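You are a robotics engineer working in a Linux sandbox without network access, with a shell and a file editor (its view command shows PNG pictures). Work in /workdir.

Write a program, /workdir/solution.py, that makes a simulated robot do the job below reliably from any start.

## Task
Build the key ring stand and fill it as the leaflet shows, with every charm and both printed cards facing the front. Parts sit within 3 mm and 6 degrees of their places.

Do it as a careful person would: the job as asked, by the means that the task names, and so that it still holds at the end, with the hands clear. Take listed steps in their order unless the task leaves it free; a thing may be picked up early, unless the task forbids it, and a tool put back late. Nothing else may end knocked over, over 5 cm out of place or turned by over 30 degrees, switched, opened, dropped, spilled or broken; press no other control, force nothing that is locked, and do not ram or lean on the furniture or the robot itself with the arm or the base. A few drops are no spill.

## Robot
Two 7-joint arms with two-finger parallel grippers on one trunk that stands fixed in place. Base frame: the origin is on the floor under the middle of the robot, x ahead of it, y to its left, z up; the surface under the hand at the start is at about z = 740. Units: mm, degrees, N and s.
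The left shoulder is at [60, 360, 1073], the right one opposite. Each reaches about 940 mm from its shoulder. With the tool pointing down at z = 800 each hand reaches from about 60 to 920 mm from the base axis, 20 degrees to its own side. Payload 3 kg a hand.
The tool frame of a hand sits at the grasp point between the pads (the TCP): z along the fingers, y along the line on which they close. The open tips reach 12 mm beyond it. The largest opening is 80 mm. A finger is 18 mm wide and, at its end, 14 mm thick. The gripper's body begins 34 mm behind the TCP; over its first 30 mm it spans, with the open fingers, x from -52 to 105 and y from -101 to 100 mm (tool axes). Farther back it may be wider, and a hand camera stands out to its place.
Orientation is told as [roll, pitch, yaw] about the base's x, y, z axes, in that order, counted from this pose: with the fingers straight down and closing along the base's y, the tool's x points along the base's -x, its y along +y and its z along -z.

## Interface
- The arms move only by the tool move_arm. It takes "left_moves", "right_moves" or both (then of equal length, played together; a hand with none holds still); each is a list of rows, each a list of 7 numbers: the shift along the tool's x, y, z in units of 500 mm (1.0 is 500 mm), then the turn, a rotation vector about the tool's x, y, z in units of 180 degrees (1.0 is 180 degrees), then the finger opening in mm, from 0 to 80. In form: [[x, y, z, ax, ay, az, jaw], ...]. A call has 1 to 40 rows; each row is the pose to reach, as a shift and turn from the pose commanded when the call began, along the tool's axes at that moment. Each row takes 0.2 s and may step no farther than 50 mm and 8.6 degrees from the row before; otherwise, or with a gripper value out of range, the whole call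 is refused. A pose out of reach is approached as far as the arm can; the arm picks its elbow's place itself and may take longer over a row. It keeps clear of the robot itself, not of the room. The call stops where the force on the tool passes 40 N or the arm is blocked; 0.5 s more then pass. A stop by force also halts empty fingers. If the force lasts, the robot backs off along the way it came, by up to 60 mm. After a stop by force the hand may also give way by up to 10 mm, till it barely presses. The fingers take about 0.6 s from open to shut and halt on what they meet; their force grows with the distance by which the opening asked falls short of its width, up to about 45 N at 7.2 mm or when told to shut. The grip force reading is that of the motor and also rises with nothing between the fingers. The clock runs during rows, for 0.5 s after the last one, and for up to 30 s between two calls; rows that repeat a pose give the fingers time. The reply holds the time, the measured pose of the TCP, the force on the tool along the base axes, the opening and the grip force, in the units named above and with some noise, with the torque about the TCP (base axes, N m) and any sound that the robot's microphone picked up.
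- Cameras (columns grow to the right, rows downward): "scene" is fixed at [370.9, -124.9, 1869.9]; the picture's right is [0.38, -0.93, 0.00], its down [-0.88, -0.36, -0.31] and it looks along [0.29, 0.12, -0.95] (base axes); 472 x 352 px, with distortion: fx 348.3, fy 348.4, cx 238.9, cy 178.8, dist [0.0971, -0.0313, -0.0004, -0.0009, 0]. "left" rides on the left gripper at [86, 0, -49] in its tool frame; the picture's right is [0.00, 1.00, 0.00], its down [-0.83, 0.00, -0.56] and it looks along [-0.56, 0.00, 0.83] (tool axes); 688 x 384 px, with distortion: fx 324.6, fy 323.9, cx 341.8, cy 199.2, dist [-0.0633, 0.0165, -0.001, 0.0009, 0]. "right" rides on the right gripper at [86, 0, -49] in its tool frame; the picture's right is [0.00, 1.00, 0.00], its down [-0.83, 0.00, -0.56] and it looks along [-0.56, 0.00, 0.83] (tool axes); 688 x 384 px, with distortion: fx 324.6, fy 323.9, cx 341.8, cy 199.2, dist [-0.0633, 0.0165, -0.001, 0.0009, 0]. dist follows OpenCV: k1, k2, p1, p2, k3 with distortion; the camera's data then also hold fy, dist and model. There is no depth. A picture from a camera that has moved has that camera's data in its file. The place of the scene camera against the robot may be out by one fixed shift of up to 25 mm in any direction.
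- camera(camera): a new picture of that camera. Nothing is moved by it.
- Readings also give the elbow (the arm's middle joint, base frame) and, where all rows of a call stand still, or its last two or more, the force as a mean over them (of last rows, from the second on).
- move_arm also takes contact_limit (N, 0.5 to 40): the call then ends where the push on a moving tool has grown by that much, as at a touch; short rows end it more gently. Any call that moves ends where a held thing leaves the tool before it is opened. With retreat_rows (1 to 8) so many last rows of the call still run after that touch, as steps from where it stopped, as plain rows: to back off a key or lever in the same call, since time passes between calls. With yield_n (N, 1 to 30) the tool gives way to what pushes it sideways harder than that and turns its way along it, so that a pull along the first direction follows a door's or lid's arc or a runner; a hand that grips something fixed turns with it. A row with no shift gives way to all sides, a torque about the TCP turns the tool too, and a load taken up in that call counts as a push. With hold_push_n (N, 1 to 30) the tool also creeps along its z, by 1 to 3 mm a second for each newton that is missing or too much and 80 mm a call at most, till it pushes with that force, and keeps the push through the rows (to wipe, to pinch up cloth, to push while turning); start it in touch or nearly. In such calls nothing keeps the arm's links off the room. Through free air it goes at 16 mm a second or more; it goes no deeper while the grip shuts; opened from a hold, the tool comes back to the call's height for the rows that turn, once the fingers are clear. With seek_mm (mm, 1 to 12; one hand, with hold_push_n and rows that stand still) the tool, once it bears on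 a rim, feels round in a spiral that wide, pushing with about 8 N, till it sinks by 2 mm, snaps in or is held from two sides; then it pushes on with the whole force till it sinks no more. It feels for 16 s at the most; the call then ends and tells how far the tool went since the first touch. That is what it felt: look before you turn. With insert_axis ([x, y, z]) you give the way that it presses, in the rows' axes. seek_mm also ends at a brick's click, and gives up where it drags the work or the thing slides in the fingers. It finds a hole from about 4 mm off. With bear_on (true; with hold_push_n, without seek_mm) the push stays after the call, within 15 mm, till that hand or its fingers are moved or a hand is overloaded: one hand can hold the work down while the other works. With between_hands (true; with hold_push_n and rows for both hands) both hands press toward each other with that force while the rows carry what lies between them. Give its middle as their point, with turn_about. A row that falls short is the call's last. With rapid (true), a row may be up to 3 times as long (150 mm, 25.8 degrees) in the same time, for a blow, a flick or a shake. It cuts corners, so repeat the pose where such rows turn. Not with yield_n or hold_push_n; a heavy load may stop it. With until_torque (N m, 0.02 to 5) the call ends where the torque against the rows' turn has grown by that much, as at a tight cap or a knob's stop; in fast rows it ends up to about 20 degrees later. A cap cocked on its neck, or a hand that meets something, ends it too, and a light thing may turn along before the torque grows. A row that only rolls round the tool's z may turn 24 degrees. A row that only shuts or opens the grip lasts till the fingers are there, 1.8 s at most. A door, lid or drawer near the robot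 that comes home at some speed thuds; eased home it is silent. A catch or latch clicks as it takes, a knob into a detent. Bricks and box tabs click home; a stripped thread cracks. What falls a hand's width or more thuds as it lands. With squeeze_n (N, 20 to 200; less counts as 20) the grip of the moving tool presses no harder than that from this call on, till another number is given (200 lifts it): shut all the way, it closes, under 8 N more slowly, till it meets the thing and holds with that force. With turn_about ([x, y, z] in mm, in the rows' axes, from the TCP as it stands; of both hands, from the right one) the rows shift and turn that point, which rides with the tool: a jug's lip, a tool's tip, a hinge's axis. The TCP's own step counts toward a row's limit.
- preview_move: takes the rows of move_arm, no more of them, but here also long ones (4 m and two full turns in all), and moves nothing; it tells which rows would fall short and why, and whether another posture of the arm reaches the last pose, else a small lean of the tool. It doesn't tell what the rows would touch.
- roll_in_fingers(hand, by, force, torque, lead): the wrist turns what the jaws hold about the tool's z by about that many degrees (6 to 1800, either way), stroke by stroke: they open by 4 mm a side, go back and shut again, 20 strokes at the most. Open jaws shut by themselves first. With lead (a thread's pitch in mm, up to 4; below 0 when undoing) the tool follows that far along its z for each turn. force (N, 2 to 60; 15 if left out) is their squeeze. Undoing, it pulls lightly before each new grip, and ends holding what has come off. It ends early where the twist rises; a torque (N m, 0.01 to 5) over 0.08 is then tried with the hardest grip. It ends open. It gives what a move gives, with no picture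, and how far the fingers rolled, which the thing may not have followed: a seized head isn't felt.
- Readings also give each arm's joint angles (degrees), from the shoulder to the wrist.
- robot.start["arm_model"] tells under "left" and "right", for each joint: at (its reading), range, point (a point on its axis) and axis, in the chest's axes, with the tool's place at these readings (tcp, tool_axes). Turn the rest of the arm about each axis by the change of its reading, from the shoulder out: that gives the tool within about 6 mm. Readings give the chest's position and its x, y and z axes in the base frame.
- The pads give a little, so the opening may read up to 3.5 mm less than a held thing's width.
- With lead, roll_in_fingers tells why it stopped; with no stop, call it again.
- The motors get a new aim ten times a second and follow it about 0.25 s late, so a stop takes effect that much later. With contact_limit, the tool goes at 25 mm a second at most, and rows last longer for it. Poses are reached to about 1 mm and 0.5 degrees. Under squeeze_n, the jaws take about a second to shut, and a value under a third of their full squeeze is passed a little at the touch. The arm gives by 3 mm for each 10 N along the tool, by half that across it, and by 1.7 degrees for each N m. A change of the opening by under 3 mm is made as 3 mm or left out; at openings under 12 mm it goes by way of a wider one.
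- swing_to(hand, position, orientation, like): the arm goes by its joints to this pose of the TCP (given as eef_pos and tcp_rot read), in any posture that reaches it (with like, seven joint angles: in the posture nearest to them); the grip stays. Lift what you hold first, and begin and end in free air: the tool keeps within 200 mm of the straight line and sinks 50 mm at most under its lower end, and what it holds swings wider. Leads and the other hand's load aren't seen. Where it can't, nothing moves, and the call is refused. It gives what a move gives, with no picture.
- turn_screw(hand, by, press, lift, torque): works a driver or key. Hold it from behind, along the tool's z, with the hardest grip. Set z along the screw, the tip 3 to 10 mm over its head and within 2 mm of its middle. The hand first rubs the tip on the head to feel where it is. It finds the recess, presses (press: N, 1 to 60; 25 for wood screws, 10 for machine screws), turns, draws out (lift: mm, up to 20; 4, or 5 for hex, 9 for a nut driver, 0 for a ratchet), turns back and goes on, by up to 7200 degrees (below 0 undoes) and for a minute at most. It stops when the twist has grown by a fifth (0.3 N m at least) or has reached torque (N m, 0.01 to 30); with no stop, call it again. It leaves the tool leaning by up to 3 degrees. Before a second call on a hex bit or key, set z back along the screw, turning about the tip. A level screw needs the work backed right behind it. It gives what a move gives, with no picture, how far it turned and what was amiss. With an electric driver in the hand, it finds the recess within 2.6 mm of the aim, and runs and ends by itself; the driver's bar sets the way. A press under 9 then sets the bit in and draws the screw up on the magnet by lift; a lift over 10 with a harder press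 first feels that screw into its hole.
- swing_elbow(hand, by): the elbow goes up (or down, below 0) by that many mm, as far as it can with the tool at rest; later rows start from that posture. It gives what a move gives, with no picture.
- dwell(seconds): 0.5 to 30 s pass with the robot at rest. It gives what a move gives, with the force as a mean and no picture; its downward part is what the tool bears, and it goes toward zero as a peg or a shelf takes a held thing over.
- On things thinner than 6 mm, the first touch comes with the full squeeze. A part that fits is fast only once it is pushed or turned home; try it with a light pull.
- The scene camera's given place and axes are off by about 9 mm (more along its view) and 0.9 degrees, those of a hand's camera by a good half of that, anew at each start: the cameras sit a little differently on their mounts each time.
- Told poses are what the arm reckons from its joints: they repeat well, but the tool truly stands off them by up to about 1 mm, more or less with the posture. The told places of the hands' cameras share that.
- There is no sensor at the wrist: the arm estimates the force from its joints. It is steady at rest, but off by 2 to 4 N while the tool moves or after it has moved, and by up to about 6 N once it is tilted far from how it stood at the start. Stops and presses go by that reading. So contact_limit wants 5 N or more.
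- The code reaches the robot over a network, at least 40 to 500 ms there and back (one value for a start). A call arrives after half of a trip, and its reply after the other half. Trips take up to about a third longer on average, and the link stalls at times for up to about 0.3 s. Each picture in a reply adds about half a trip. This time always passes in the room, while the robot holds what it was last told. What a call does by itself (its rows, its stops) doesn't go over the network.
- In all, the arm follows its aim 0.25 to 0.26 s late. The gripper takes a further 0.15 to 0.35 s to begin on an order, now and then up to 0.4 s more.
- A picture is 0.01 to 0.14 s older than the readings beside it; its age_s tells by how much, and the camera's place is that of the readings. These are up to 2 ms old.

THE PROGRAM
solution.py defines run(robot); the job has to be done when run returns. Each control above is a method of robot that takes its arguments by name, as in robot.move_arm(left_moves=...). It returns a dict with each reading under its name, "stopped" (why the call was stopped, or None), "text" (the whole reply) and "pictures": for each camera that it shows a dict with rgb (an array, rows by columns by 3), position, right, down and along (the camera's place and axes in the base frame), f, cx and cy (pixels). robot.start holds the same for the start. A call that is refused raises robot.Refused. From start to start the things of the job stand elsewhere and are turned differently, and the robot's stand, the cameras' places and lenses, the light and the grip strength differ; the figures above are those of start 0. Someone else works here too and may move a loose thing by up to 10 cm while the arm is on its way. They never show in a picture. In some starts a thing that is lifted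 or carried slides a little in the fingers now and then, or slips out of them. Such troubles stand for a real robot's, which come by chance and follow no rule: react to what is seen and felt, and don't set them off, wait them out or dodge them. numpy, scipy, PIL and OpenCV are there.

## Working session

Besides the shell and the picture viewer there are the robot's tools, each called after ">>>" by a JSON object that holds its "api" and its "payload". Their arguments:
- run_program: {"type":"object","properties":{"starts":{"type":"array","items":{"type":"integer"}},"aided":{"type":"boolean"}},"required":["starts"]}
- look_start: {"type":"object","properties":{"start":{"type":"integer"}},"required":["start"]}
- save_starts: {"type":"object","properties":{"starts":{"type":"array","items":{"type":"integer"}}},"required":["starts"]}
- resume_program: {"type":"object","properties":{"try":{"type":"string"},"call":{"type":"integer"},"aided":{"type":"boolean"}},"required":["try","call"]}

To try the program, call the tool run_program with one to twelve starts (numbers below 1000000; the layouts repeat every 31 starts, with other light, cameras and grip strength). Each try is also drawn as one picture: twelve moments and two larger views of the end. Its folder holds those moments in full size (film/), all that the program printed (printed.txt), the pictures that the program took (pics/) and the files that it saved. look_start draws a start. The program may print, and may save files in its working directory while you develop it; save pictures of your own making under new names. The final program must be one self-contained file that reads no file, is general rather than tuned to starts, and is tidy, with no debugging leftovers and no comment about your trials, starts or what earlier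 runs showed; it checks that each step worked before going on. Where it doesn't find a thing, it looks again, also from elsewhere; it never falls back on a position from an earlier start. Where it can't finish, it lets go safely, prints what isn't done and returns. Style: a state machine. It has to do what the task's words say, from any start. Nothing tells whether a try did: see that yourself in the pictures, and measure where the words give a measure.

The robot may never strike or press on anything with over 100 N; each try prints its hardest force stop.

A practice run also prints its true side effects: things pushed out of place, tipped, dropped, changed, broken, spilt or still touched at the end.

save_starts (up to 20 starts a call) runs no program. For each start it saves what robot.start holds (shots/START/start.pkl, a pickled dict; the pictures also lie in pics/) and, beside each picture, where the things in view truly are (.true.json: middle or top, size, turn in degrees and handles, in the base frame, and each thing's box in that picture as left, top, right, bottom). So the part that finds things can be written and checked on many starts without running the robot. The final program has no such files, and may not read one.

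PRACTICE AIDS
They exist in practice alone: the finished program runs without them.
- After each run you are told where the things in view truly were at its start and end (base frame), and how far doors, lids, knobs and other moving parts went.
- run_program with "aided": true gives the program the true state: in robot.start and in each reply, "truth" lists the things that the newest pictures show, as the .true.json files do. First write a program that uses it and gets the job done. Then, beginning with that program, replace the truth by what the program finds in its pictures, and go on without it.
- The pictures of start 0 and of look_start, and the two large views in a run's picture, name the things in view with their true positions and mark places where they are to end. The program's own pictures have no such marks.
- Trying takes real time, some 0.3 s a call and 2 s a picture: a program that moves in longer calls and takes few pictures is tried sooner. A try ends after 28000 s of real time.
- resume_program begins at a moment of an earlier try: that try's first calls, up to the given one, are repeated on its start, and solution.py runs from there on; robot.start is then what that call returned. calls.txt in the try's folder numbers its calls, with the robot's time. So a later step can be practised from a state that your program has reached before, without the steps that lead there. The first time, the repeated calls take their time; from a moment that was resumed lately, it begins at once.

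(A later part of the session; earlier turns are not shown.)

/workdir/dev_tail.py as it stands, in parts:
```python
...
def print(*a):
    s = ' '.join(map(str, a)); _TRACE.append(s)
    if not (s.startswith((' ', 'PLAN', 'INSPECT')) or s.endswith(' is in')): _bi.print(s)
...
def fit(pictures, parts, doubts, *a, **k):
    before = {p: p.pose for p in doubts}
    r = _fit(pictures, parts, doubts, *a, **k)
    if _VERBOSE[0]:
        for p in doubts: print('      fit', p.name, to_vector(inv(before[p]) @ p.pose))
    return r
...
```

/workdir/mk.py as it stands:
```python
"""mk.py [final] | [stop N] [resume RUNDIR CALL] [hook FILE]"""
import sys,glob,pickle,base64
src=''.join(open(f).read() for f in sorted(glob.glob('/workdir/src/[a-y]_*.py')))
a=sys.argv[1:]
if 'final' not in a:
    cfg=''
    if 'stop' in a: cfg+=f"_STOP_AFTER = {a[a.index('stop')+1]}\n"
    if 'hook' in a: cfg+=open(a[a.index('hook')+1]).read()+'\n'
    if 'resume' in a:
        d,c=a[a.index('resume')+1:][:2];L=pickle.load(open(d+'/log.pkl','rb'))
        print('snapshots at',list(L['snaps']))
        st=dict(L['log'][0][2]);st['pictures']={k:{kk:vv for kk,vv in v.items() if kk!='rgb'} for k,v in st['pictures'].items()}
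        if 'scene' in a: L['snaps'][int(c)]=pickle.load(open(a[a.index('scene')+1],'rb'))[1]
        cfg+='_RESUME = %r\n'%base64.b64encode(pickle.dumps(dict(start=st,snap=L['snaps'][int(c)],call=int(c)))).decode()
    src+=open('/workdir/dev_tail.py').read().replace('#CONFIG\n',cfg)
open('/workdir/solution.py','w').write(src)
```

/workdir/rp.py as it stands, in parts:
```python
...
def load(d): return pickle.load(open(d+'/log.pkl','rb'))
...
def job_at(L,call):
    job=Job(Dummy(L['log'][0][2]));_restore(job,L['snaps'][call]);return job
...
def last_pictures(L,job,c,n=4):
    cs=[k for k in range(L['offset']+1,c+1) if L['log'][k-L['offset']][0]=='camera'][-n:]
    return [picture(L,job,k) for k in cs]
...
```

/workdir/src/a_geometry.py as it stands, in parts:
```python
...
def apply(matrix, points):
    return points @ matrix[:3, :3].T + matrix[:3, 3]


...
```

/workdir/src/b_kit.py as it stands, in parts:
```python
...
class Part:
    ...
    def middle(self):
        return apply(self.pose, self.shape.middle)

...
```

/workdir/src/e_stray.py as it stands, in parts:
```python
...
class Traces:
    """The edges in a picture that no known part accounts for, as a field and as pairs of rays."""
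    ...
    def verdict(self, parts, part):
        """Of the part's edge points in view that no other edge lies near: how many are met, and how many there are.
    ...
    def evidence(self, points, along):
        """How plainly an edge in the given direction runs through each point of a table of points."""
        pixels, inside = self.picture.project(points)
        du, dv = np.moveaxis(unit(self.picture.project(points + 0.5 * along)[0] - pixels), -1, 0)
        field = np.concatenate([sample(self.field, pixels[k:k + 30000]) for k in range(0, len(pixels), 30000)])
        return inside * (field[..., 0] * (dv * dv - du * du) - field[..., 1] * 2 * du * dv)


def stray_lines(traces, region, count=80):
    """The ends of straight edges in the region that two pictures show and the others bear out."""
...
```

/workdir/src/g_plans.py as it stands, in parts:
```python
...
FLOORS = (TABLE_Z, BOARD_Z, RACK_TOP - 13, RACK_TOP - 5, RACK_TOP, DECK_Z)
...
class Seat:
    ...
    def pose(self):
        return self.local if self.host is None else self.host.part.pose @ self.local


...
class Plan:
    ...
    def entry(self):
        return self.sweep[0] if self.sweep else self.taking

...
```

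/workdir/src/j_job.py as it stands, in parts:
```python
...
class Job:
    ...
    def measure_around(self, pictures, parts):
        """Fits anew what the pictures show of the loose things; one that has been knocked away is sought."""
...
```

```bash
cd /workdir && cat src/b_kit.py && cat t68.py t41.py rp.py && cat h2.py
```

```text
# ------------------------------------------------------------------------------------- the kit
# The frame of the stand lies in the middle of the base's top, x to the back and y to the left.
# A part has its origin where it meets the rim of its seat; a rail has it on its top.

TABLE_Z, BOARD_Z = 740.0, 749.0
DECK_Z = BOARD_Z + 20          # top of the base and of the parts holder
SEAT_DEPTH = 12.0              # of every slot and hole
STEPS = ((-48.0, 14.0), (0.0, 42.0), (48.0, 70.0))     # x and height, from the front
COLUMNS = {"yellow": 85.5, "blue": 28.5, "red": -28.5, "white": -85.5}
CARD_COLOURS = {"yellow": (0.50, 0.41, 0.09), "blue": (0.21, 0.33, 0.46),
                "red": (0.66, 0.18, 0.16), "white": (0.36, 0.34, 0.30)}
RACK_TOP, RACK_END = BOARD_Z + 19, 128.0
RACK_ROWS = (-112.5, -37.5, 37.5, 112.5)
RACK_COLUMNS = (-96.0, -32.0, 32.0, 96.0)


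def slot(x, y, across, along, heights=(-SEAT_DEPTH, 0)):
    return box((x - across / 2, x + across / 2), (y - along / 2, y + along / 2), heights)


TABLE = Shape([box((0, 900), (-1300, 0), (-30, 0))], spacing=6.0,        # counted from its front left corner
              lumps=[box((0, 900), (0, 100), (-TABLE_Z, 1500)),          # the wall, and the door in it
                     box((-900, 0), (-25, 100), (-TABLE_Z, 1500))])
BOARD = Shape([box(165, 439, (TABLE_Z - BOARD_Z, 0))], spacing=2.0)     # the whole kit is laid out on it
GROUND = (TABLE, BOARD)
BASE = Shape([box(102, 125, (-20, 0))],
             [slot(0, 85, 81, 10), slot(0, -85, 81, 10), slot(82, 0, 17, 17), slot(-88, 0, 3.2, 61.5)])
BASE_FEET = np.array(list(itertools.product((-82.0, 82.0), (-105.0, 105.0), [-20.0])))
SIDE = Shape([box(40, 4.5, (-SEAT_DEPTH, 0))]
             + [box((max(x - 24, -68), min(x + 24, 68)), 4.5, (0, top)) for x, top in STEPS]
             + [box((x - 6, x + 6), 4.5, (top, top + 7)) for x, top in STEPS]
             + [box((x - 4, x + 4), 2.5, (top + 7, top + 9)) for x, top in STEPS], spacing=2.0)
POST = Shape([box(8, 8, (-10, 158)), box(8, 68, (158, 176))], [slot(0, 0, 2.8, 131, (164, 174.5))],
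             [slot(0, 0, 5.4, 134, (174.5, 176))], lumps=[box(6, 6, (-SEAT_DEPTH, -10))], spacing=2.0)
RAIL = Shape([box(13, 120, (-24, 0))], [slot(0, y, 2.8, 47, (-SEAT_DEPTH, -1.5)) for y in COLUMNS.values()],
             [slot(0, y, 5.2, 50, (-1.5, 0)) for y in COLUMNS.values()])
SIGN = Shape([box(1, 65, (-SEAT_DEPTH, 43))], spacing=2.0)
PRICE_CARD = Shape([box(1, 30, (-SEAT_DEPTH, 24))], spacing=2.0)
KEY_RING = Shape([box(1, 23, (-SEAT_DEPTH, 54))], lumps=[box((-10, -1), 11, (4, 26))], spacing=2.0)     # with its charm
CARDS = {SIGN: (55, 22, 34), PRICE_CARD: (24, 6, 17), KEY_RING: (18, 43, 51)}     # half width and heights of the print
HOLDER = Shape([box(60, 115, (-20, 0))], [slot(0, 90, 81, 10), slot(0, 20, 81, 10), slot(0, -60, 17, 17)])
RACK_SLOTS = [(RACK_ROWS[3], 50, 131.5), (RACK_ROWS[3], -85, 61.5),
              *((x, y, 47.5) for x in RACK_ROWS[:3] for y in RACK_COLUMNS)]
RACK = Shape([box((x - 11, x + 11), RACK_END, (-19, 0)) for x in RACK_ROWS] + [box(112.5, RACK_END, (-19, -13))],
             [slot(x, y, 3.2, length, (-10, 0)) for x, y, length in RACK_SLOTS])


def tipped(lean):
    """Tips a part forward about its foot."""
    return pose(z=-SEAT_DEPTH, pitch=-lean) @ pose(z=SEAT_DEPTH)


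class Part:
    """A thing that lies loose (no carrier), sits in another thing, or is held by an arm."""

    def __init__(self, name, shape, local, carrier=None, lean=0.0):
        self.name, self.shape = name, shape
        self.origin = None     # the seat or place that it was last taken from
        self.misses = 0        # tries that failed to take it as it lies
        self.put(local, carrier, lean)

    def put(self, local, carrier, lean=0.0, fallen=False):
        """lean is how far the part tips forward in its slot until the fingers right it."""
        self.local, self.carrier, self.lean, self.fallen = local @ tipped(lean), carrier, lean, fallen

    @property
    def upright(self):
        return self.pose @ tipped(-self.lean)

    @property
    def pose(self):
        return self.local if self.carrier is None else self.carrier.pose @ self.local

    @property
    def middle(self):
        return apply(self.pose, self.shape.middle)

    @property
    def held(self):
        return self.carrier is not None and self.carrier.shape is None

    def rides_on(self, other):
        carrier = self.carrier
        return self is other or carrier is other or (isinstance(carrier, Part) and carrier.rides_on(other))

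    @property
    def root(self):
        return self.carrier.root if isinstance(self.carrier, Part) else self


def hand_boxes(gap):
    """The room that a hand takes up, in its tool frame."""
    half = gap / 2
    fingers = [box(width, sorted((side * half, side * (half + thickness))), height)
               for side in (-1, 1)
               for width, thickness, height in ((9, 14, (-7, 12)), (10.5, 20, (-19, -7)), (10.5, 24, (-34, -19)))]
    return [*fingers, box(19, 101, (-107, -34)), box((-52, -30), 17, (-80, -44)),
            box((76, 106), 14, (-80, -49)), box((19, 91), 9, (-100, -62)),
            box(44, 44, (-260, -108)), box(26, (-90, 101), (-150, -107))]


from rp import *
out=[]
L=load('runs/044_start15');job=job_at(L,586);f=[p for p in job.parts if p.fallen and p.name=='yellow']
ps=last_pictures(L,job,586)
for p in ps: print(lettering(p,job.parts,f[0]).tolist())
def crop(p,part,parts,s=2,w=86,h=64):
    u,v=p.project(part.middle)[0];u=np.clip(u,w,688-w);v=np.clip(v,h,384-h)
    return gam(overlay(p,parts,s=s,only=[part],crop=(int(u)-w,int(v)-h,int(u)+w,int(v)+h)))
out+=[crop(p,f[0],job.parts) for p in ps]
L=load('runs/044_start21');job=job_at(L,948);c=[p for p in job.parts if p.name=='price card'][0]
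ps=last_pictures(L,job,966);others=[p for p in job.parts if p is not c]
c.local=pose(0,130)@c.local;exp=c.pose;spot=c.middle[:2];c.local=pose(z=-1e4)
job.measure_around(ps,others);reach=130
q=find_fallen(ps,job.parts,c,np.array([[*(spot-reach),728],[*(spot+reach),1000]]),[exp]);print(q,c.middle,c.pose[:3,0])
tr=[Traces(p,others) for p in ps];print([t.verdict(job.parts,c) for t in tr])
out+=[crop(p,c,job.parts) for p in ps]
save('v/p.png',tile(out,4))
# simulated sequence of pushes for a scene (the card keeps its tilt until it is clear, then lies flat)
from t35 import *
import os
def show(p): return p and '%s %.0f %s z%s x%s'%(p.arm.side,p.opening,p.entry[:3,3].round(),p.entry[:3,2].round(1),p.entry[:3,0].round(1))
def drop(job,card):
    solids=obstacles(job.parts,card);b=lambda T:Solids([(T,card.shape.bulk)])
    up=np.sign(card.pose[2,0])*card.pose[:3,0];h=np.cross(up,[0,0,1]);R=from_vector(np.r_[0,0,0,unit(h)*np.degrees(np.arcsin(min(1,np.linalg.norm(h))))])
    m=pose(*card.middle);flat=m@R@inv(m)@card.pose
    for fl in FLOORS:
        T=raised(flat,fl-b(flat).bounds()[0][2])
        if b(raised(T,1.5)).clearances(solids).min()>0:
            if b(T).bounds()[0][2]<b(card.pose).bounds()[0][2]+1: card.local=T
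            return
if __name__=='__main__':
  for f in sys.argv[1:]:
    job,card=scene(f)
    if card.shape not in CARDS: continue
    print(f[5:-4],card.name)
    if os.environ.get('E'): job.parts=[p for p in job.parts if p is card or not(p.shape is KEY_RING and p.root is job.rack)]
    if os.environ.get('A'): job.base.local=pose(job.board.pose[0,3]-72,job.base.pose[1,3]-170,DECK_Z)
    for k in range(8):
        t=time.time()
        a=best_plan(job.parts,pick_ups(job.arms,job.parts,card),[]) or best_plan(job.parts,scoops(job.arms,job.parts,card),[])
        print('  at',card.middle.round(),card.pose[:3,0],'%.0fs'%(time.time()-t),end=' ')
        if a: print('SCOOP' if a.sweep else 'GRIP',show(a));break
        t=time.time();p=best_plan(job.parts,pushes(job.arms,job.parts,card,job.rack,job.table.pose[0,3]),[])
        print('push',show(p),p and (p.sweep[-1]-p.sweep[0])[:2,3].round(),'%.0fs'%(time.time()-t))
        if not p: print('     ways',[(round(a),round(l),float(round(c,1))) for a,l,c in slides(card,obstacles(job.parts,card),job.rack,job.table.pose[0,3])]);break
        d=(p.sweep[-1]-p.sweep[0])[:3,3];card.local=pose(*(d-6*unit(d)))@card.local;drop(job,card)
# offline replay of a logged run with the current sources
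from devlib import *
def load(d): return pickle.load(open(d+'/log.pkl','rb'))
exec(open('/workdir/dev_tail.py').read().split('_fit, _support = fit')[0].replace("globals().items()","list(globals().items())"))
import builtins;print=builtins.print
class Dummy:
    Refused=KeyError
    def __init__(s,start): s.start=start
def job_at(L,call):
    job=Job(Dummy(L['log'][0][2]));_restore(job,L['snaps'][call]);return job
def reply(L,call): return L['log'][call-L['offset']][2]
def picture(L,job,call):
    side=L['log'][call-L['offset']][1]['camera'];arm=job.left if side=='left' else job.right
    for c in range(call,L['offset'],-1):
        if L['log'][c-L['offset']][0]!='camera': arm.read(reply(L,c));break
    return Picture(reply(L,call)['pictures'][side],arm)
def resurvey(L):
    """survey with the current sources from the logged pictures"""
    class Rep:
        Refused=KeyError
        def __init__(s): s.start=L['log'][0][2];s.i=0
        def __getattr__(s,name):
            def f(**k):
                while True:
                    s.i+=1;n,a,r=L['log'][s.i]
                    if n==name: return r
            return f
    job=Job(Rep());job.survey();return job
def gam(im,g=.7): return (255*(im/255.)**g).astype(np.uint8)
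def both(p,parts,s,crop=None,only=None):
    a=overlay(p,parts,s=s,crop=crop,only=only);r=overlay(p,parts,s=s,crop=crop,only=[Part('',SIDE,pose(z=1e5))])
    return gam(np.hstack([r,a]) if a.shape[1]<=900 else np.vstack([r,a]))
restore=_restore;snapshot=_snapshot
def last_pictures(L,job,c,n=4):
    cs=[k for k in range(L['offset']+1,c+1) if L['log'][k-L['offset']][0]=='camera'][-n:]
    return [picture(L,job,k) for k in cs]
class Replay:
    """returns the logged replies, by kind, from a call on"""
    Refused=KeyError
    def __init__(s,L,call): s.L,s.i,s.start=L,call-L['offset'],L['log'][0][2]
    def __getattr__(s,name):
        def f(**k):
            while True:
                s.i+=1;n,a,r=s.L['log'][s.i]
                if n==name: return r
        return f
def replay_job(L,call):
    job=Job(Replay(L,call));_restore(job,L['snaps'][call]);return job
def _drop(job, R, row):
    """practice only: opens the fingers in the given row of the carry"""
    arm, seat, part = job.plan.arm, job.plan.seat, job.plan.part
    goal = raised(seat.pose @ inv(arm.grasp.local @ part.local), seat.depth + HOVER)
    path = arm.path(*plan_route(arm, job.parts, goal, arm.gap))[:row + 4]
    rows = [[*map(float, to_vector(inv(arm.aim) @ t) / np.repeat([500, 180], 3)), 0.0 if k < row else float(job.plan.opening)] for k, t in enumerate(path)]
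    arm.read(R.move_arm(**{arm.side + '_moves': rows})); arm.aim = path[-1]
    arm.move(jaw=0)
    print('DROPPED', part.name, 'row', row, 'at', path[min(row + 1, len(path) - 1)][:3, 3].round())
    raise Stopped('artificial drop')
def _HOOK(job, R):
    rng = np.random.default_rng(_SEED + int(R.start['left_eef_pos'][0] * 10))
    inner = job.set_in; dropped = []
    which = _WHICH(rng)
    def set_in():
        part = job.plan.part
        if part in dropped or not which(part, len(dropped)): return inner()
        dropped.append(part)
        _drop(job, R, int(rng.integers(*_ROWS)))
    job.set_in = set_in
_SEED=21;_ROWS=(2,9);MOST_SETBACKS=40;MOST_PUSHES=40;MOST_FAILURES=60
def _WHICH(rng):
    u={}
    def which(part,n):
        if part.shape not in CARDS or part.origin is None or part.origin.host is None: return False
        rack=part.origin.host.part.shape is RACK
        return u.setdefault((id(part),rack),rng.random())<(0.7 if part.shape is not KEY_RING else 0.33 if rack else 0.1)
    return which
```

```bash
cd /workdir && grep -n "def face_colour" -A22 src/d_search.py && cat ed.py && cat t35.py | head -30 && cat mksc.py && cat dryall.sh
```

```text
133:def face_colour(pictures, parts, part):
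134-    """The colour of the bare card of a key ring, as shares of red, green and blue."""
135-    spots = grid_probes(0, (-1.2, 1.2), (-18, -14, 14, 18), np.arange(8, 43, 5.0))[:, :3]
136-    seen = []
137-    for picture in pictures:
138-        eye = picture.camera[:3, 3]
139-        sight = unit(apply(inv(part.pose), eye) - spots)
140-        points = apply(part.pose, spots)
141-        pixels, inside = picture.project(points)
142-        clear = inside & (sight[:, 0] * np.sign(spots[:, 0]) > 0.15) & ~picture.occluders(parts).hide(points, eye)
143-        seen.extend(sample(picture.rgb, pixels[None])[0, clear])
144-    return np.median(seen / (np.sum(seen, axis=1, keepdims=True) + 1), axis=0) if len(seen) >= 8 else None
145-
146-
def sub(f,a,b,n=1):
    f='/workdir/src/'+f if not f.startswith('/') else f
    s=open(f).read();assert s.count(a)>=1,(f,a);open(f,'w').write(s.replace(a,b) if n==0 else s.replace(a,b,n))
def between(f,a,b,new):
    f='/workdir/src/'+f;s=open(f).read();i=s.index(a);j=s.index(b,i);open(f,'w').write(s[:i]+new+s[j:])
from rp import *
import functools
@functools.cache
def start_of(d): return load(d)['log'][0][2]
def scene(f):
    d,s=pickle.load(open(f,'rb'));job=Job(Dummy(start_of(d)));restore(job,s)
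    fallen=[p for p in job.just_found if p.fallen] or [p for p in job.parts if p.fallen]
    return job,fallen[0] if fallen else job.just_found[0]
import pickle,sys
d=sys.argv[1]
L=pickle.load(open(d+'/log.pkl','rb'))
for c in sys.argv[2:]:
    pickle.dump((d,L['snaps'][int(c)]),open('v/sc_%s_%s.pkl'%(d[5:],c),'wb'))
export OMP_NUM_THREADS=1 OPENBLAS_NUM_THREADS=1 Q=1; seq 0 30 | xargs -P 2 -I{} sh -c 'echo {} $(python t15.py {} 2>&1 | grep -E "TROUBLE|ops|Error" | head -2)' | sort -n | cut -c1-110 | awk '{printf "%s | ", $0} END {print ""}' | sed 's/worst room.margin//g'
```

```bash
cd /workdir && cat src/f_arms.py && sed -n 95,179p src/a_geometry.py
```

```text
# ---------------------------------------------------------------------------------------- arms

FAST, CAREFUL, SLOW, CREEP = 45.0, 20.0, 8.0, 2.5     # mm a row
ROW_TURN = 8.0                                        # degrees a row
ARM_SPAN, WRIST_BEHIND, WRIST_ASIDE = 719.0, 207.0, 88.0
WRIST_RANGE = (-200.0, 110.0)
WRIST_RADIUS, HAND_RADIUS = 106.0, 130.0              # with room to spare
REST_JOINTS = [0, -29, 0, 149, 0, 60, 0]
JOINT_RESERVE = [8, 8, 8, 8, 25, 8, 8]


class Trouble(Exception):
    """Something did not go as planned; the state machine decides what comes next."""


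class Stopped(Trouble):
    """A move was cut short."""


class Arm:
    """One arm: its readings, the pose it was last told, and what it can reach."""

    def __init__(self, robot, side):
        start = robot.start
        self.robot, self.side, self.sign = robot, side, 1 if side == "left" else -1
        self.model = {key: np.array(value, float) for key, value in start["arm_model"][side].items()}
        self.chest = pose(*start["chest position"])
        self.shoulder = apply(self.chest, self.model["point"][1])
        self.read(start)
        self.aim, self.jaw = self.pose, float(np.clip(self.gap, 0, 80))
        self.mount = self.told_mount = inv(self.pose) @ told_pose(start["pictures"][side])
        self.grasp = Part("grasp", None, np.eye(4), self)     # carries the held part as it slides
        self.rest = tool(440, 345 * self.sign, 1060)
        self.wall = 530.0                                     # y of the wall at the table's left end
        self.jams = 0                                         # moves in a row that its posture did not allow

    def read(self, reply):
        self.pose = tool(*reply[f"{self.side}_eef_pos"], *reply[f"{self.side}_tcp_rot"])
        self.gap = reply[f"{self.side}_finger_gap"]
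        self.force = np.array(reply[f"{self.side}_wrist_force"])
        self.joints = reply[f"{self.side}_joint angles"]

    def fingers(self):
        """Where the fingers may block a view."""
        return self.pose, [corners + [[-1.5], [1.5]] for corners in hand_boxes(self.gap)[:6]]

    def look(self, *watched):
        """Lets the arms come to rest and takes a picture; later moves count from where they truly stand."""
        reply = self.robot.dwell(seconds=0.5)
        for arm in (self, *watched):
            arm.read(reply)
            arm.aim = arm.pose
        return Picture(self.robot.camera(camera=self.side)["pictures"][self.side], self, watched)

    def posed(self, angles):
        """The pose of the tool and the place of the elbow at these joint angles."""
        model, frames = self.model, [self.chest]
        turns = Rotation.from_rotvec(model["axis"] * (angles - model["at"])[:, None], degrees=True).as_matrix()
        for turn, point in zip(turns, model["point"]):
            frames.append(frames[-1] @ np.r_[np.c_[turn, point - turn @ point], [[0, 0, 0, 1]]])
        return frames[-1] @ frame_of(model["tcp"], *model["tool_axes"][1:]), apply(frames[3], model["point"][3])

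    def posture(self, target, like=None):
        """Joint angles that reach the pose with the elbow up and off the wall, or None."""
        def misfit(angles):
            hand, elbow = self.posed(angles)
            return np.r_[to_vector(inv(target) @ hand) * [1, 1, 1, 3, 3, 3],
                         max(self.sign * elbow[1] - max(330, -target[1, 3]), 0) / 20, (angles - REST_JOINTS)[:6] / 50]

        low, high = self.model["range"].T + np.outer([1, -1], JOINT_RESERVE)
        upright = [*REST_JOINTS[:6], self.wrist_angle(target)]
        reaching = [0, 35, 0, 120, 0, -10, -self.sign * heading(target @ DOWNWARD)]
        for start in (upright, reaching) if like is None else [like]:
            result = least_squares(misfit, np.clip(start, low + 1, high - 1), bounds=(low, high), max_nfev=40, ftol=1e-3)
            if np.abs(result.fun[:7]).max() < 1.5:
                return result.x
        return None

    def strain(self, first, second):
        """How near the elbow and the wrist come to their stops on a short way from one pose to another."""
        start = self.posture(first)
        end = None if start is None else self.posture(second, start)
        if end is None or np.abs(end - start).max() > 45:
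            return np.inf
        elbow, wrist = np.abs([start, end]).max(0)[3:5]
        return max(elbow - 150, 0) / 4 + max(wrist - 110, 0) / 8

    def swing(self, target):
        """Goes to the pose by the joints; tells whether there is such a way."""
        turns = Rotation.from_matrix((target @ DOWNWARD)[:3, :3]).as_euler("xyz", degrees=True)
        posture = self.posture(target)
        if posture is None:
            return False
        try:
            reply = self.robot.swing_to(hand=self.side, position=target[:3, 3].tolist(),
                                        orientation=turns.tolist(), like=posture.tolist())
        except self.robot.Refused:
            return False
        self.read(reply)
        self.aim, self.jams = self.pose, 0
        if reply["stopped"]:
            raise Stopped(reply["stopped"])
        return True

    def stretch_left(self, target):
        """By how many mm the arm could still stretch at this pose."""
        axis = target[:3, 2]
        away = target[:3, 3] - WRIST_BEHIND * axis - self.shoulder
        return ARM_SPAN - np.linalg.norm(away - WRIST_ASIDE * unit(away - (away @ axis) * axis))

    def wrist_angle(self, target):
        """About what the last joint reads at this pose, with the elbow up."""
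        forearm = unit(target[:3, 3] - WRIST_BEHIND * target[:3, 2] - self.shoulder) - [0, 0, 0.55]
        x, y, _ = forearm @ target[:3, :3]
        return wrapped(45 - self.sign * np.degrees(np.arctan2(y, -x))) - 45

    def margin(self, target):
        """The stretch that is left, or a negative number where the wrist would be at its stop or at the wall."""
        free = WRIST_RANGE[0] < self.wrist_angle(target) < WRIST_RANGE[1] and self.wrist_from_wall(target) > 0
        return self.stretch_left(target) if free else -100.0

    def wrist_from_wall(self, target):
        return self.wall - WRIST_RADIUS - target[1, 3] + WRIST_BEHIND * target[1, 2]

    def within_reach(self, target):
        """The pose itself, or one drawn toward the shoulder as far as is needed."""
        target = pose(y=min(self.wall - HAND_RADIUS - target[1, 3], self.wrist_from_wall(target), 0)) @ target
        inward = unit((self.shoulder - target[:3, 3]) * [1, 1, 0])
        while self.stretch_left(target) < 4 and (self.shoulder - target[:3, 3]) @ inward > 300:
            target = pose(*(3 * inward)) @ target
        return target

    def _coordinates(self, target):
        """Place, lean and twist of a pose, with the twist counted the way that the wrist can turn."""
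        hinge = np.cross([0, 0, -1], target[:3, 2])
        lean = unit(hinge) * np.degrees(np.arctan2(np.linalg.norm(hinge), -target[2, 2]))
        twist = heading(from_vector(np.r_[0, 0, 0, -lean]) @ target @ DOWNWARD)
        dx, dy, _ = target[:3, 3] - self.shoulder
        rough = np.degrees(np.arctan2(dy, dx)) + self.sign * self.wrist_angle(target)
        return np.r_[target[:3, 3], lean[:2], rough + wrapped(twist - rough)]

    def between(self, start, end, step):
        """Poses from start (not included) to end, a step apart, and half that at either end."""
        first, last = self._coordinates(start), self._coordinates(end)
        change = last - first
        if abs(wrapped(change[5])) < 40:
            change[5] = wrapped(change[5])
        turn = np.linalg.norm(change[3:5]) + abs(change[5])
        count = int(np.ceil(max(np.linalg.norm(change[:3]) / step, turn / ROW_TURN, 1e-3)))
        shares = np.r_[(np.arange(count) + 0.5) / count, 1] if count > 1 else [1]
        return [from_vector(np.r_[c[:5], 0]) @ tool(yaw=c[5]) for c in first + np.outer(shares, change)]

    def path(self, *legs):
        """The rows' poses for legs of (goal, step)."""
        poses = [self.aim]
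        for goal, step in legs:
            poses += self.between(poses[-1], goal, step)
        return poses[1:]

    def move(self, *legs, jaw=None):
        self.jaw = self.jaw if jaw is None else jaw
        drive({self: self.path(*legs) or [self.aim]})


def drive(paths):
    """Plays the arms' paths together, and raises Stopped where they are not followed to the end."""
    robot, length = next(iter(paths)).robot, max(map(len, paths.values()))
    for first in range(0, length, 40):
        moves, ends = {}, {}
        for arm, path in paths.items():
            targets = [path[min(k, len(path) - 1)] for k in range(first, min(first + 40, length))]
            steps = [to_vector(inv(arm.aim) @ target) / np.repeat([500, 180], 3) for target in targets]
            moves[f"{arm.side}_moves"] = [[*map(float, step), float(arm.jaw)] for step in steps]
            ends[arm] = targets[-1]
        reply = robot.move_arm(**moves)
        reason = reply["stopped"] or ("out of reach" if "out of reach" in reply["text"] else None)
        for arm in paths:
            arm.read(reply)
            arm.aim = arm.pose if reason else ends[arm]
            arm.jams = arm.jams + 1 if reason and ("reach" in reason or "blocked" in reason) else 0
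        if reason:
            raise Stopped(reason)


    """A set of boxes in the base frame, for tests of sight and of clearance."""

    def __init__(self, placed_boxes):
        frames = np.array([frame for frame, boxes in placed_boxes for _ in boxes]).reshape(-1, 4, 4)
        corners = np.array([b for _, boxes in placed_boxes for b in boxes]).reshape(-1, 2, 3)
        self.axes = frames[:, :3, :3]
        self.half = (corners[:, 1] - corners[:, 0]) / 2
        self.centre = np.einsum("nij,nj->ni", self.axes, corners.mean(1)) + frames[:, :3, 3]
        self.extent = np.einsum("nij,nj->ni", np.abs(self.axes), self.half)

    def bounds(self):
        return (self.centre - self.extent).min(0), (self.centre + self.extent).max(0)

    def hide(self, points, eye):
        """Which of the points cannot be seen from the eye."""
        start = np.einsum("nji,nj->ni", self.axes, eye - self.centre)
        rays = np.einsum("nji,pj->pni", self.axes, points - eye, optimize=True) + 1e-9
        middle, spread = -start / rays, self.half / np.abs(rays)
        enter, leave = (middle - spread).max(2), (middle + spread).min(2)
        return ((enter < leave) & (enter < 1) & (enter > 0)).any(1)

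    def clearances(self, other):
        """For each box a lower bound of its distance from the other set; below zero in overlap."""
        def gaps(ways, a, b):
            return (np.abs(ways @ (other.centre[b] - self.centre[a])[..., None])
                    - np.abs(ways @ self.axes[a]) @ self.half[a, :, None]
                    - np.abs(ways @ other.axes[b]) @ other.half[b, :, None]).max((1, 2))

        apart = (np.abs(other.centre - self.centre[:, None]) - other.extent - self.extent[:, None]).max(2)
        a, b = np.nonzero(apart < 25)
        mine, theirs = np.swapaxes(self.axes[a], 1, 2), np.swapaxes(other.axes[b], 1, 2)
        across = unit(np.cross(mine[:, :, None], theirs[:, None]).reshape(-1, 9, 3) + 1e-6)
        apart[a, b] = np.maximum(apart[a, b], gaps(np.hstack([mine, theirs, across]), a, b))
        return apart.min(1, initial=np.inf)


class Shape:
    """A rigid thing made of boxes less holes, with points strung along its sharp edges.

    Holes open at its top, some by way of a wider mouth. Lumps take up room and block the view.
    Neither mouths nor lumps have edges worth measuring.
    """

    def __init__(self, boxes, holes=(), mouths=(), lumps=(), spacing=3.0):
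        self.boxes, self.hollows, self.bulk = list(boxes), [*holes, *mouths], [*boxes, *lumps]
        strands = [self._strand(corners, axis, ends, spacing, is_hole)
                   for group, is_hole in ((boxes, False), (holes, True))
                   for corners in group for axis in range(3)
                   for ends in itertools.product((0, 1), repeat=2)]
        self.points, self.along, self.normals, self.widths = map(np.concatenate, zip(*strands))
        self.middle = (self.points.min(0) + self.points.max(0)) / 2
        self.strand = np.repeat(np.arange(len(strands)), [len(strand[0]) for strand in strands])
        self.lookouts = self.points + 0.1 * self.normals.sum(1)
        self.lookouts[self.widths[:, 0] == ENDLESS, 2] = max(high[2] for _, high in boxes) + 0.1

    def contains(self, points):
        def within(group):
            return sum((((points > low) & (points < high)).all(-1) for low, high in group), False)
        return (within(self.boxes) > 0) & (within(self.hollows) == 0)

    def coincide(self, first, second, within):
        """Whether the shape's edges lie in the same places in both poses, be it turned over or not."""
        return KDTree(self.points).query(apply(inv(first) @ second, self.points))[0].max() < within

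    def _strand(self, corners, axis, ends, spacing, is_hole):
        """Points of one box edge, its direction, and the normals and widths of its two faces."""
        across = [k for k in range(3) if k != axis]
        low, high = corners[:, axis]
        count = max(3, int((high - low) / spacing))
        points = np.zeros((count, 3))
        points[:, axis] = low + (np.arange(count) + 1) / (count + 1) * (high - low)
        points[:, across] = corners[ends, across]
        sides = np.array(list(itertools.product((-1, 1), repeat=2)))[:, :, None] * np.eye(3)[across]
        filled = self.contains(points[:, None] + 0.05 * sides.sum(1))
        sharp = filled.sum(1) == 1
        points, inward = points[sharp], sides[filled[sharp].argmax(1)]
        widths = np.full((len(points), 2), ENDLESS)
        if not is_hole:
            steps = np.arange(0.25, 40, 0.5)[:, None]
            for face in (0, 1):
                line = (points + 0.05 * inward[:, face])[:, None] + steps * inward[:, None, 1 - face]
                widths[:, face] = 0.5 * np.cumprod(self.contains(line), axis=1).sum(1)
        return points, np.tile(np.eye(3)[axis], (len(points), 1)), -inward, widths
```

```bash
cd /workdir && python mk.py >/dev/null; python t68.py
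```

```text
[[84, 211], [0, 0], [0, 240], [0, 0]]
[[21, 206], [0, 0], [0, 240], [0, 0]]
[[69, 181], [0, 0], [0, 240], [0, 0]]
[[59, 89], [0, 0], [0, 240], [0, 0]]
0.21933085501858737 [795.21 314.49 763.8 ] [-0.52  0.01  0.86]
[array([10., 69.]), array([14., 45.]), array([22., 77.]), array([13., 78.])]
```

View /workdir/v/p.png

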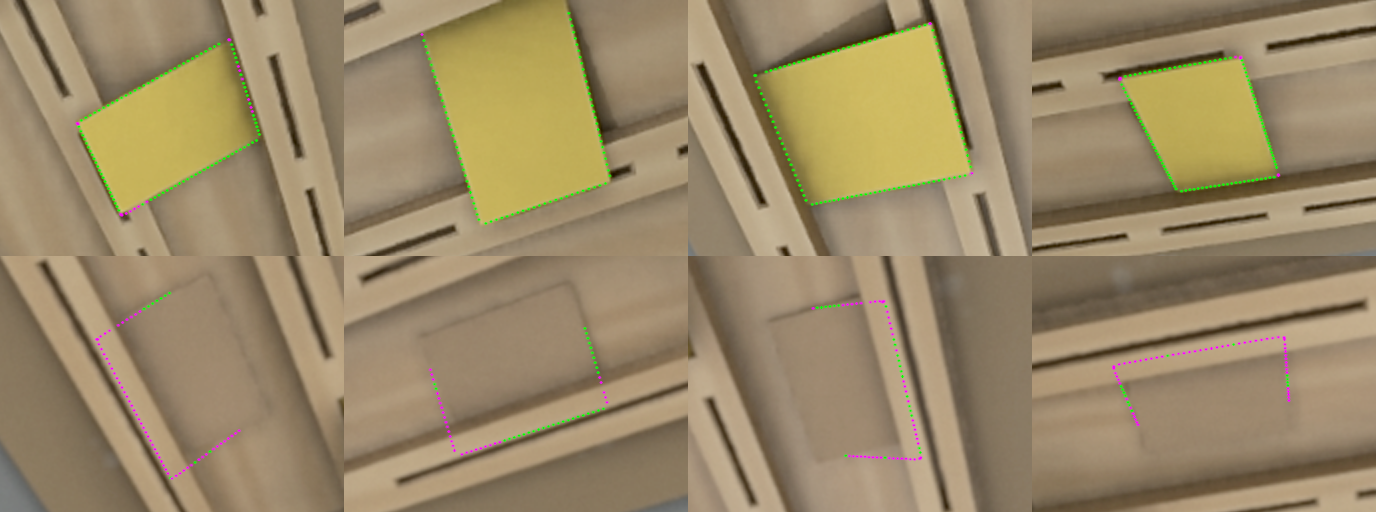

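```bash
cd /workdir && sed -n 1,131p src/d_search.py
```

```text
# ------------------------------------------------------------------- finding things on the table

KIT_AREA = np.array([[490.0, -560.0], [900.0, 520.0]])     # where the middle of a thing may lie


def ramp(values, start, end):
    return np.clip((values - start) / (end - start), 0, 1)


def local_contrast(brightness, width, full):
    level = np.log(brightness + 10)
    return np.tanh((level - cv2.GaussianBlur(level, (0, 0), width)) / full)


def light_wood(red, green, blue):
    return local_contrast(red + green, 6, 0.15)


def white(red, green, blue):
    return np.maximum(local_contrast(blue, 30, 0.6), 0) * ramp(blue / red, 0.62, 0.75)


def teal(red, green, blue):
    return ramp(red / green, 0.78, 0.62) * ramp(blue / green, 0.6, 0.75) * ramp(blue / green, 1.3, 1.15)


def card_colour(red, green, blue):
    return np.max([ramp(green / red, 0.55, 0.42), ramp(blue / red, 1.3, 1.55),
                   ramp(blue / green, 0.42, 0.3) * ramp(green / red, 0.7, 0.76)], axis=0)


def grid_probes(weight, xs, ys, zs):
    return np.array([(*point, weight) for point in itertools.product(xs, ys, zs)])


@dataclass
class Pattern:
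    """What a thing looks like: a colour measure, and weighted points at which to read it."""
    measure: callable
    probes: np.ndarray
    height: float
    yaws: np.ndarray
    room: tuple = (15, 15)      # no second find this near to the first, along its x and y


def base_pattern():
    """The top is lighter than its holes and than what lies around it."""
    on_top = np.flatnonzero(BASE.normals[:, :, 2].max(1) > 0)[::4]
    points, outward = BASE.points[on_top], BASE.normals[on_top].sum(1) * [1, 1, 0]
    beside = np.where(BASE.widths[on_top, :1] == ENDLESS, 1.5, 3.0)
    probes = [np.c_[points - 3 * outward, np.ones(len(points))], np.c_[points + beside * outward, -np.ones(len(points))]]
    return Pattern(light_wood, np.vstack(probes), DECK_Z, np.arange(-90, 90, 2.0), room=(40, 40))


def rail_pattern():
    ys = np.arange(-115, 116, 10.0)
    probes = [grid_probes(1, (-9, 9), ys, [-8]), grid_probes(-0.7, (-25, 25), ys, [-8]),
              grid_probes(-1, (-9, 9), (-136, -128, 128, 136), [-8])]
    return Pattern(white, np.vstack(probes), BOARD_Z + 24, np.arange(-90, 90, 2.0), room=(22, 200))


def holder_pattern():
    xs, ys = np.arange(-64, 65, 8.0), (90, 20)
    probes = [grid_probes(1, xs, ys, [8]), grid_probes(1, xs[xs > -20], ys, [34]), grid_probes(2, xs[xs > 28], ys, [62]),
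              grid_probes(-0.5, xs, (110, 55, 0), [8]), grid_probes(-2, xs[xs < -28], ys, [62])]
    return Pattern(teal, np.vstack(probes), DECK_Z, np.arange(-180, 180, 4.0))


def rack_pattern():
    xs, ys, heights = np.array(RACK_ROWS[:3]) - 2, np.add.outer(RACK_COLUMNS, (-17, 17)).ravel(), (12, 32, 48)
    probes = [grid_probes(1, xs, ys, heights), grid_probes(-1, xs - 20, ys, [32]), grid_probes(-1, xs + 20, ys, [32]),
              grid_probes(-2, xs, (-135, -64, 0, 64, 135), [48])]
    return Pattern(card_colour, np.vstack(probes), BOARD_Z + 19, np.arange(-45, 46, 3.0))


PATTERNS = {BASE: base_pattern(), RAIL: rail_pattern(), HOLDER: holder_pattern(), RACK: rack_pattern()}


def plan_view(pictures, images, xs, ys, z):
    """The mean of the images, each drawn onto the level plane at height z."""
    points = np.stack([*np.meshgrid(xs, ys, indexing="ij"), np.full((len(xs), len(ys)), z)], -1)
    total, count = 0.0, 0.5
    for picture, image in zip(pictures, images):
        pixels, inside = picture.project(points)
        inside &= pixels[..., 1] < picture.fingers_row
        total, count = total + sample(image, pixels) * inside, count + inside
    return (total / count).astype(np.float32)


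def candidates(pictures, pattern, region, count):
    """The level poses within the region at which the pictures best show the pattern."""
    cell = 2.5
    rim = int(np.linalg.norm(pattern.probes[:, :2], axis=1).max() / cell) + 2
    xs, ys = (np.arange(low - rim * cell, high + rim * cell, cell) for low, high in region.T)
    images = [pattern.measure(*np.moveaxis(cv2.GaussianBlur(p.rgb, (0, 0), 0.8) + 3, 2, 0)) for p in pictures]
    layers = {z: plan_view(pictures, images, xs, ys, pattern.height + z) for z in set(pattern.probes[:, 2])}
    size = len(xs) - 2 * rim, len(ys) - 2 * rim
    best, best_yaw = np.full(size, -np.inf), np.zeros(size)
    for yaw in pattern.yaws:
        score = np.zeros(size, np.float32)
        cells = np.rint(apply(pose(yaw=yaw), pattern.probes[:, :3])[:, :2] / cell).astype(int) + rim
        for (i, j), (z, weight) in zip(cells, pattern.probes[:, 2:]):
            score += float(weight) * layers[z][i:i + size[0], j:j + size[1]]
        best_yaw[score > best] = yaw
        best = np.maximum(best, score)
    places = np.stack([*np.meshgrid(xs[rim:-rim], ys[rim:-rim], indexing="ij"), np.zeros(size)], -1)
    found = []
    for _ in range(count):
        peak = np.unravel_index(best.argmax(), size)
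        found.append(pose(*places[peak][:2], pattern.height, yaw=best_yaw[peak]))
        best[(np.abs(apply(inv(found[-1]), places)[..., :2]) < pattern.room).all(-1)] = -np.inf
    return found


def settle(pictures, parts, part, guess):
    """Fits a loose part from a rough guess, and returns how well the pictures bear it out.

    The search cannot tell a base from one turned round, or a flat rail from one rolled on an edge.
    """
    family = [other for other in parts if other.rides_on(part)]
    doubt = [4, 4, 3, 0.8, 8, 1.5] if part.shape is RAIL else [6, 6, 0.7, 0.15, 0.15, 1.5]
    results = []
    for roll in (0, -20, 20) if part.shape is RAIL else (0,):
        part.local = guess @ pose(z=-12 - abs(roll) / 7, pitch=roll) @ pose(z=12)
        fit(pictures, parts, {part: doubt})
        for turn in (0, 180) if part.shape is BASE else (0,):
            part.local = part.local @ pose(yaw=turn)
            results.append((support(pictures, parts, family, fewest=100), part.local))
    quality, part.local = max(results, key=lambda result: result[0])
    return quality
```

```bash
cd /workdir && cat > t70.py <<'E'
from rp import *
L=load('runs/044_start21');job=job_at(L,948);c=[p for p in job.parts if p.name=='price card'][0]
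ps=last_pictures(L,job,966);others=[p for p in job.parts if p is not c]
c.local=pose(0,130)@c.local;exp=c.pose;spot=c.middle[:2];c.local=pose(z=-1e4)
job.measure_around(ps,others);reach=130
region=np.array([[*(spot-reach),728],[*(spot+reach),1000]])
tr=[Traces(p,others) for p in ps]
def flat_poses(shape, traces, region):
    cell, found = 1.5, []
    steps = np.arange(-np.ptp(region[:, 0]) / 2, np.ptp(region[:, 0]) / 2, cell)
    grid = np.stack([*np.meshgrid(steps, steps, indexing="ij"), np.zeros((len(steps),) * 2)], -1)
    sides = np.rint(np.ptp(shape.boxes[0], axis=0)[1:] / cell / 2).astype(int)
    for floor, yaw in itertools.product(FLOORS, range(0, 90, 5)):
        frame = pose(*region.mean(0)[:2], floor + 1.5, yaw=yaw)
        points = apply(frame, grid)
        along_x, along_y = (sum(trace.evidence(points, way) for trace in traces).astype(np.float32) for way in frame[:3, :2].T)
        for turn, (a, b) in ((90, sides), (0, sides[::-1])):
            rims = np.zeros((2, 2 * a + 1, 2 * b + 1), np.float32)
            rims[0, :, [0, -1]] = rims[1, [0, -1]] = 1
            score = cv2.filter2D(along_x, -1, rims[0]) + cv2.filter2D(along_y, -1, rims[1])
            peak = np.unravel_index(score.argmax(), score.shape)
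            found.append((score.max(), frame @ pose(*grid[peak], yaw=turn) @ pose(pitch=90) @ pose(*-shape.middle)))
    return sorted(found, key=lambda entry: -entry[0])
t=time.time();F=flat_poses(c.shape,tr,region);print(time.time()-t)
for s,T in F[:6]:
    c.local=T;m=c.middle;fit(ps,job.parts,{c:[1.5,1.5,1.5,2,2,2]});print(round(s,1),m.round(),c.middle.round(),c.pose[:3,0],[t.verdict(job.parts,c).tolist() for t in tr])
print(len(stray_lines(tr,region)),[len(t.rays) for t in tr])
E
python t70.py
```

```text
7.361459732055664
131.9 [779. 314. 756.] [782. 315. 757.] [-0.01 -0.01 -1.  ] [[37.0, 102.0], [31.0, 92.0], [38.0, 81.0], [19.0, 66.0]]
131.7 [782. 316. 764.] [785. 316. 767.] [ 0.02  0.03 -1.  ] [[19.0, 80.0], [33.0, 85.0], [17.0, 79.5], [20.0, 66.5]]
126.6 [779. 316. 756.] [780. 315. 757.] [-0.01 -0.01 -1.  ] [[23.0, 99.0], [38.0, 99.0], [33.0, 67.0], [30.0, 78.0]]
124.3 [781. 315. 764.] [785. 315. 762.] [ 0.    0.02 -1.  ] [[31.0, 91.0], [44.0, 92.0], [29.0, 86.0], [16.0, 68.0]]
120.4 [780. 315. 764.] [784. 315. 763.] [-0.02  0.   -1.  ] [[38.0, 97.0], [40.0, 101.0], [25.0, 90.0], [24.0, 78.0]]
119.4 [780. 316. 770.] [784. 317. 772.] [ 0.04 -0.01 -1.  ] [[9.0, 86.0], [38.0, 71.0], [52.0, 102.0], [43.0, 102.0]]
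80 [391, 282, 393, 236]
```

```bash
cd /workdir && for d in runs/0*_start*; do if [ -f $d/printed.txt ] && ! grep -q DROPPED $d/printed.txt $d/trace.txt 2>/dev/null; then n=$(grep -c " is in$" $d/printed.txt); s=$(grep -E "left the|gone from|slipped|leaves" $d/printed.txt | cut -c1-70 | tr '\n' ';'); echo "${d#runs/} in=$n $s"; fi; done | awk '$2!="in=0"' | cut -c1-200 | tail -70
```

```text
013_start0 in=4 
014_start0 in=1 
016_start0 in=6 
017_start0 in=9     #495 808s move l n17 [ 615.7   -6.2 1030.5] e [ 1.8 -2.3  0.5 -0.1;search: stopped in row 17 (left hand): the held thing left the tool; t;
018_start1 in=9 
018_start13 in=3 
018_start5 in=16 
019_start13 in=4 
019_start15 in=6 
019_start26 in=10 
019_start8 in=20 
020_start15 in=2 
020_start19 in=1     #63 86s move r n8 [ 744.3 -147.2  809.5] e [ 7.3 -5.  -3.  -0.3 -1;drag: stopped in row 7 (right hand): the held thing left the tool; the;    #86 117s move r n9 [ 735.1 -151.9  80
020_start26 in=3 
021_start13 in=4 
021_start19 in=1 
022_start31 in=20 
022_start32 in=20 
022_start44 in=20 
022_start46 in=20 
022_start50 in=20 
022_start57 in=20 
```

```bash
cd /workdir && for d in runs/02[2-9]_start* runs/0[34]*_start*; do f=$d/trace.txt; [ -f $f ] || continue; if ! grep -q DROPPED $f; then n=$(grep -c " is in$" $f); s=$(grep -B12 -E "^[a-z_]+: .*(left the tool|gone from)" $f | grep -oE "STATE [a-z_]+ [a-z ]+|^[a-z_]+: .*(left the tool|gone from)" | tail -30 | grep -B1 -E "^[a-z_]+:" | cut -c1-40 | tr '\n' ';'); echo "${d#runs/} in=$n $s"; fi; done | cut -c1-220 | tail -50; sed -n 30,40p runs/043_start155/trace.txt | cut -c1-200
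```

```text
023_start64 in=3 set_in: stopped in row 4 (left hand): th;
023_start65 in=20 
023_start66 in=20 
023_start68 in=19 set_in: stopped in row 5 (left hand): th;
023_start69 in=4 set_in: stopped in row 4 (right hand): t;
023_start71 in=19 take: stopped in row 4 (left hand): the ;
023_start72 in=17 
023_start73 in=17 set_in: stopped in row 8 (left hand): th;take: stopped in row 4 (left hand): the ;set_in: stopped in row 6 (left hand): th;
023_start74 in=20 
023_start76 in=20 
023_start79 in=5 take: stopped in row 4 (right hand): the;
023_start80 in=20 
025_start1 in=2 set_in: stopped in row 5 (right hand): t;
027_start74 in=6 
028_start100 in=20 
028_start105 in=20 take: stopped in row 5 (left hand): the ;
028_start109 in=6 set_in: stopped in row 3 (right hand): t;set_in: stopped in row 8 (left hand): th;
028_start110 in=20 set_in: stopped in row 9 (left hand): th;
028_start113 in=20 
028_start95 in=20 
029_start109 in=0 
030_start109 in=0 
031_start109 in=0 
032_start109 in=0 
033_start109 in=0 
034_start109 in=0 
035_start109 in=0 
036_start109 in=0 
037_start109 in=5 
039_start117 in=0 
041_start118 in=20 set_in: stopped in row 7 (left hand): th;
041_start120 in=20 
041_start121 in=20 
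041_start122 in=20 
041_start123 in=20 
041_start140 in=20 take: stopped in row 5 (right hand): the;
043_start155 in=20 
043_start156 in=20 
043_start157 in=20 
043_start158 in=20 take: stopped in row 5 (right hand): the;regrip: stopped (left hand): the held th;
043_start159 in=20 
043_start160 in=20 
043_start161 in=20 take: stopped in row 5 (right hand): the;set_in: stopped in row 5 (left hand): th;set_in: stopped in row 4 (left hand): th;
043_start163 in=20 
    #26 52s move l n22 [ 640.4  240.4 1060.3] e [ 0.4  0.4  0.3 -0.  -0.1  0. ] F [ 0.9 -1.2 -3.5] gap 13.5 0.1 
    #27 54s swin l n0 [ 439.4  345.2 1060.3] e [-200.6  105.2    0.3    0.1   -0.2    0.1] F [ 0.3 -1.6 -2.9] gap 13.5 0.0 
    #28 60s move r n22 [ 792.4 -228.8  839.3] e [-0.1  0.7  0.3 -0.2 -0.  -0.1] F [ 0.5 -0.6  1.2] gap 24.4 0.0 
    #29 61s dwel r n0 [ 792.5 -229.3  839.4] e [-0.   0.2  0.4 -0.3 -0.1 -0. ] F [0.8 0.8 0.5] gap 24.4 0.0 
    #30 cam right
      fit parts holder [ 0.   -0.03  0.41 -0.06  0.02 -0.11]
      support parts holder 0.96
      fit side [ 0.04  0.06  0.06  0.05 -0.12  0.03]
      support side 0.94
      fit side [ 0.08  0.15  0.14  0.15 -0.26  0.1 ]
      support side 0.94
```

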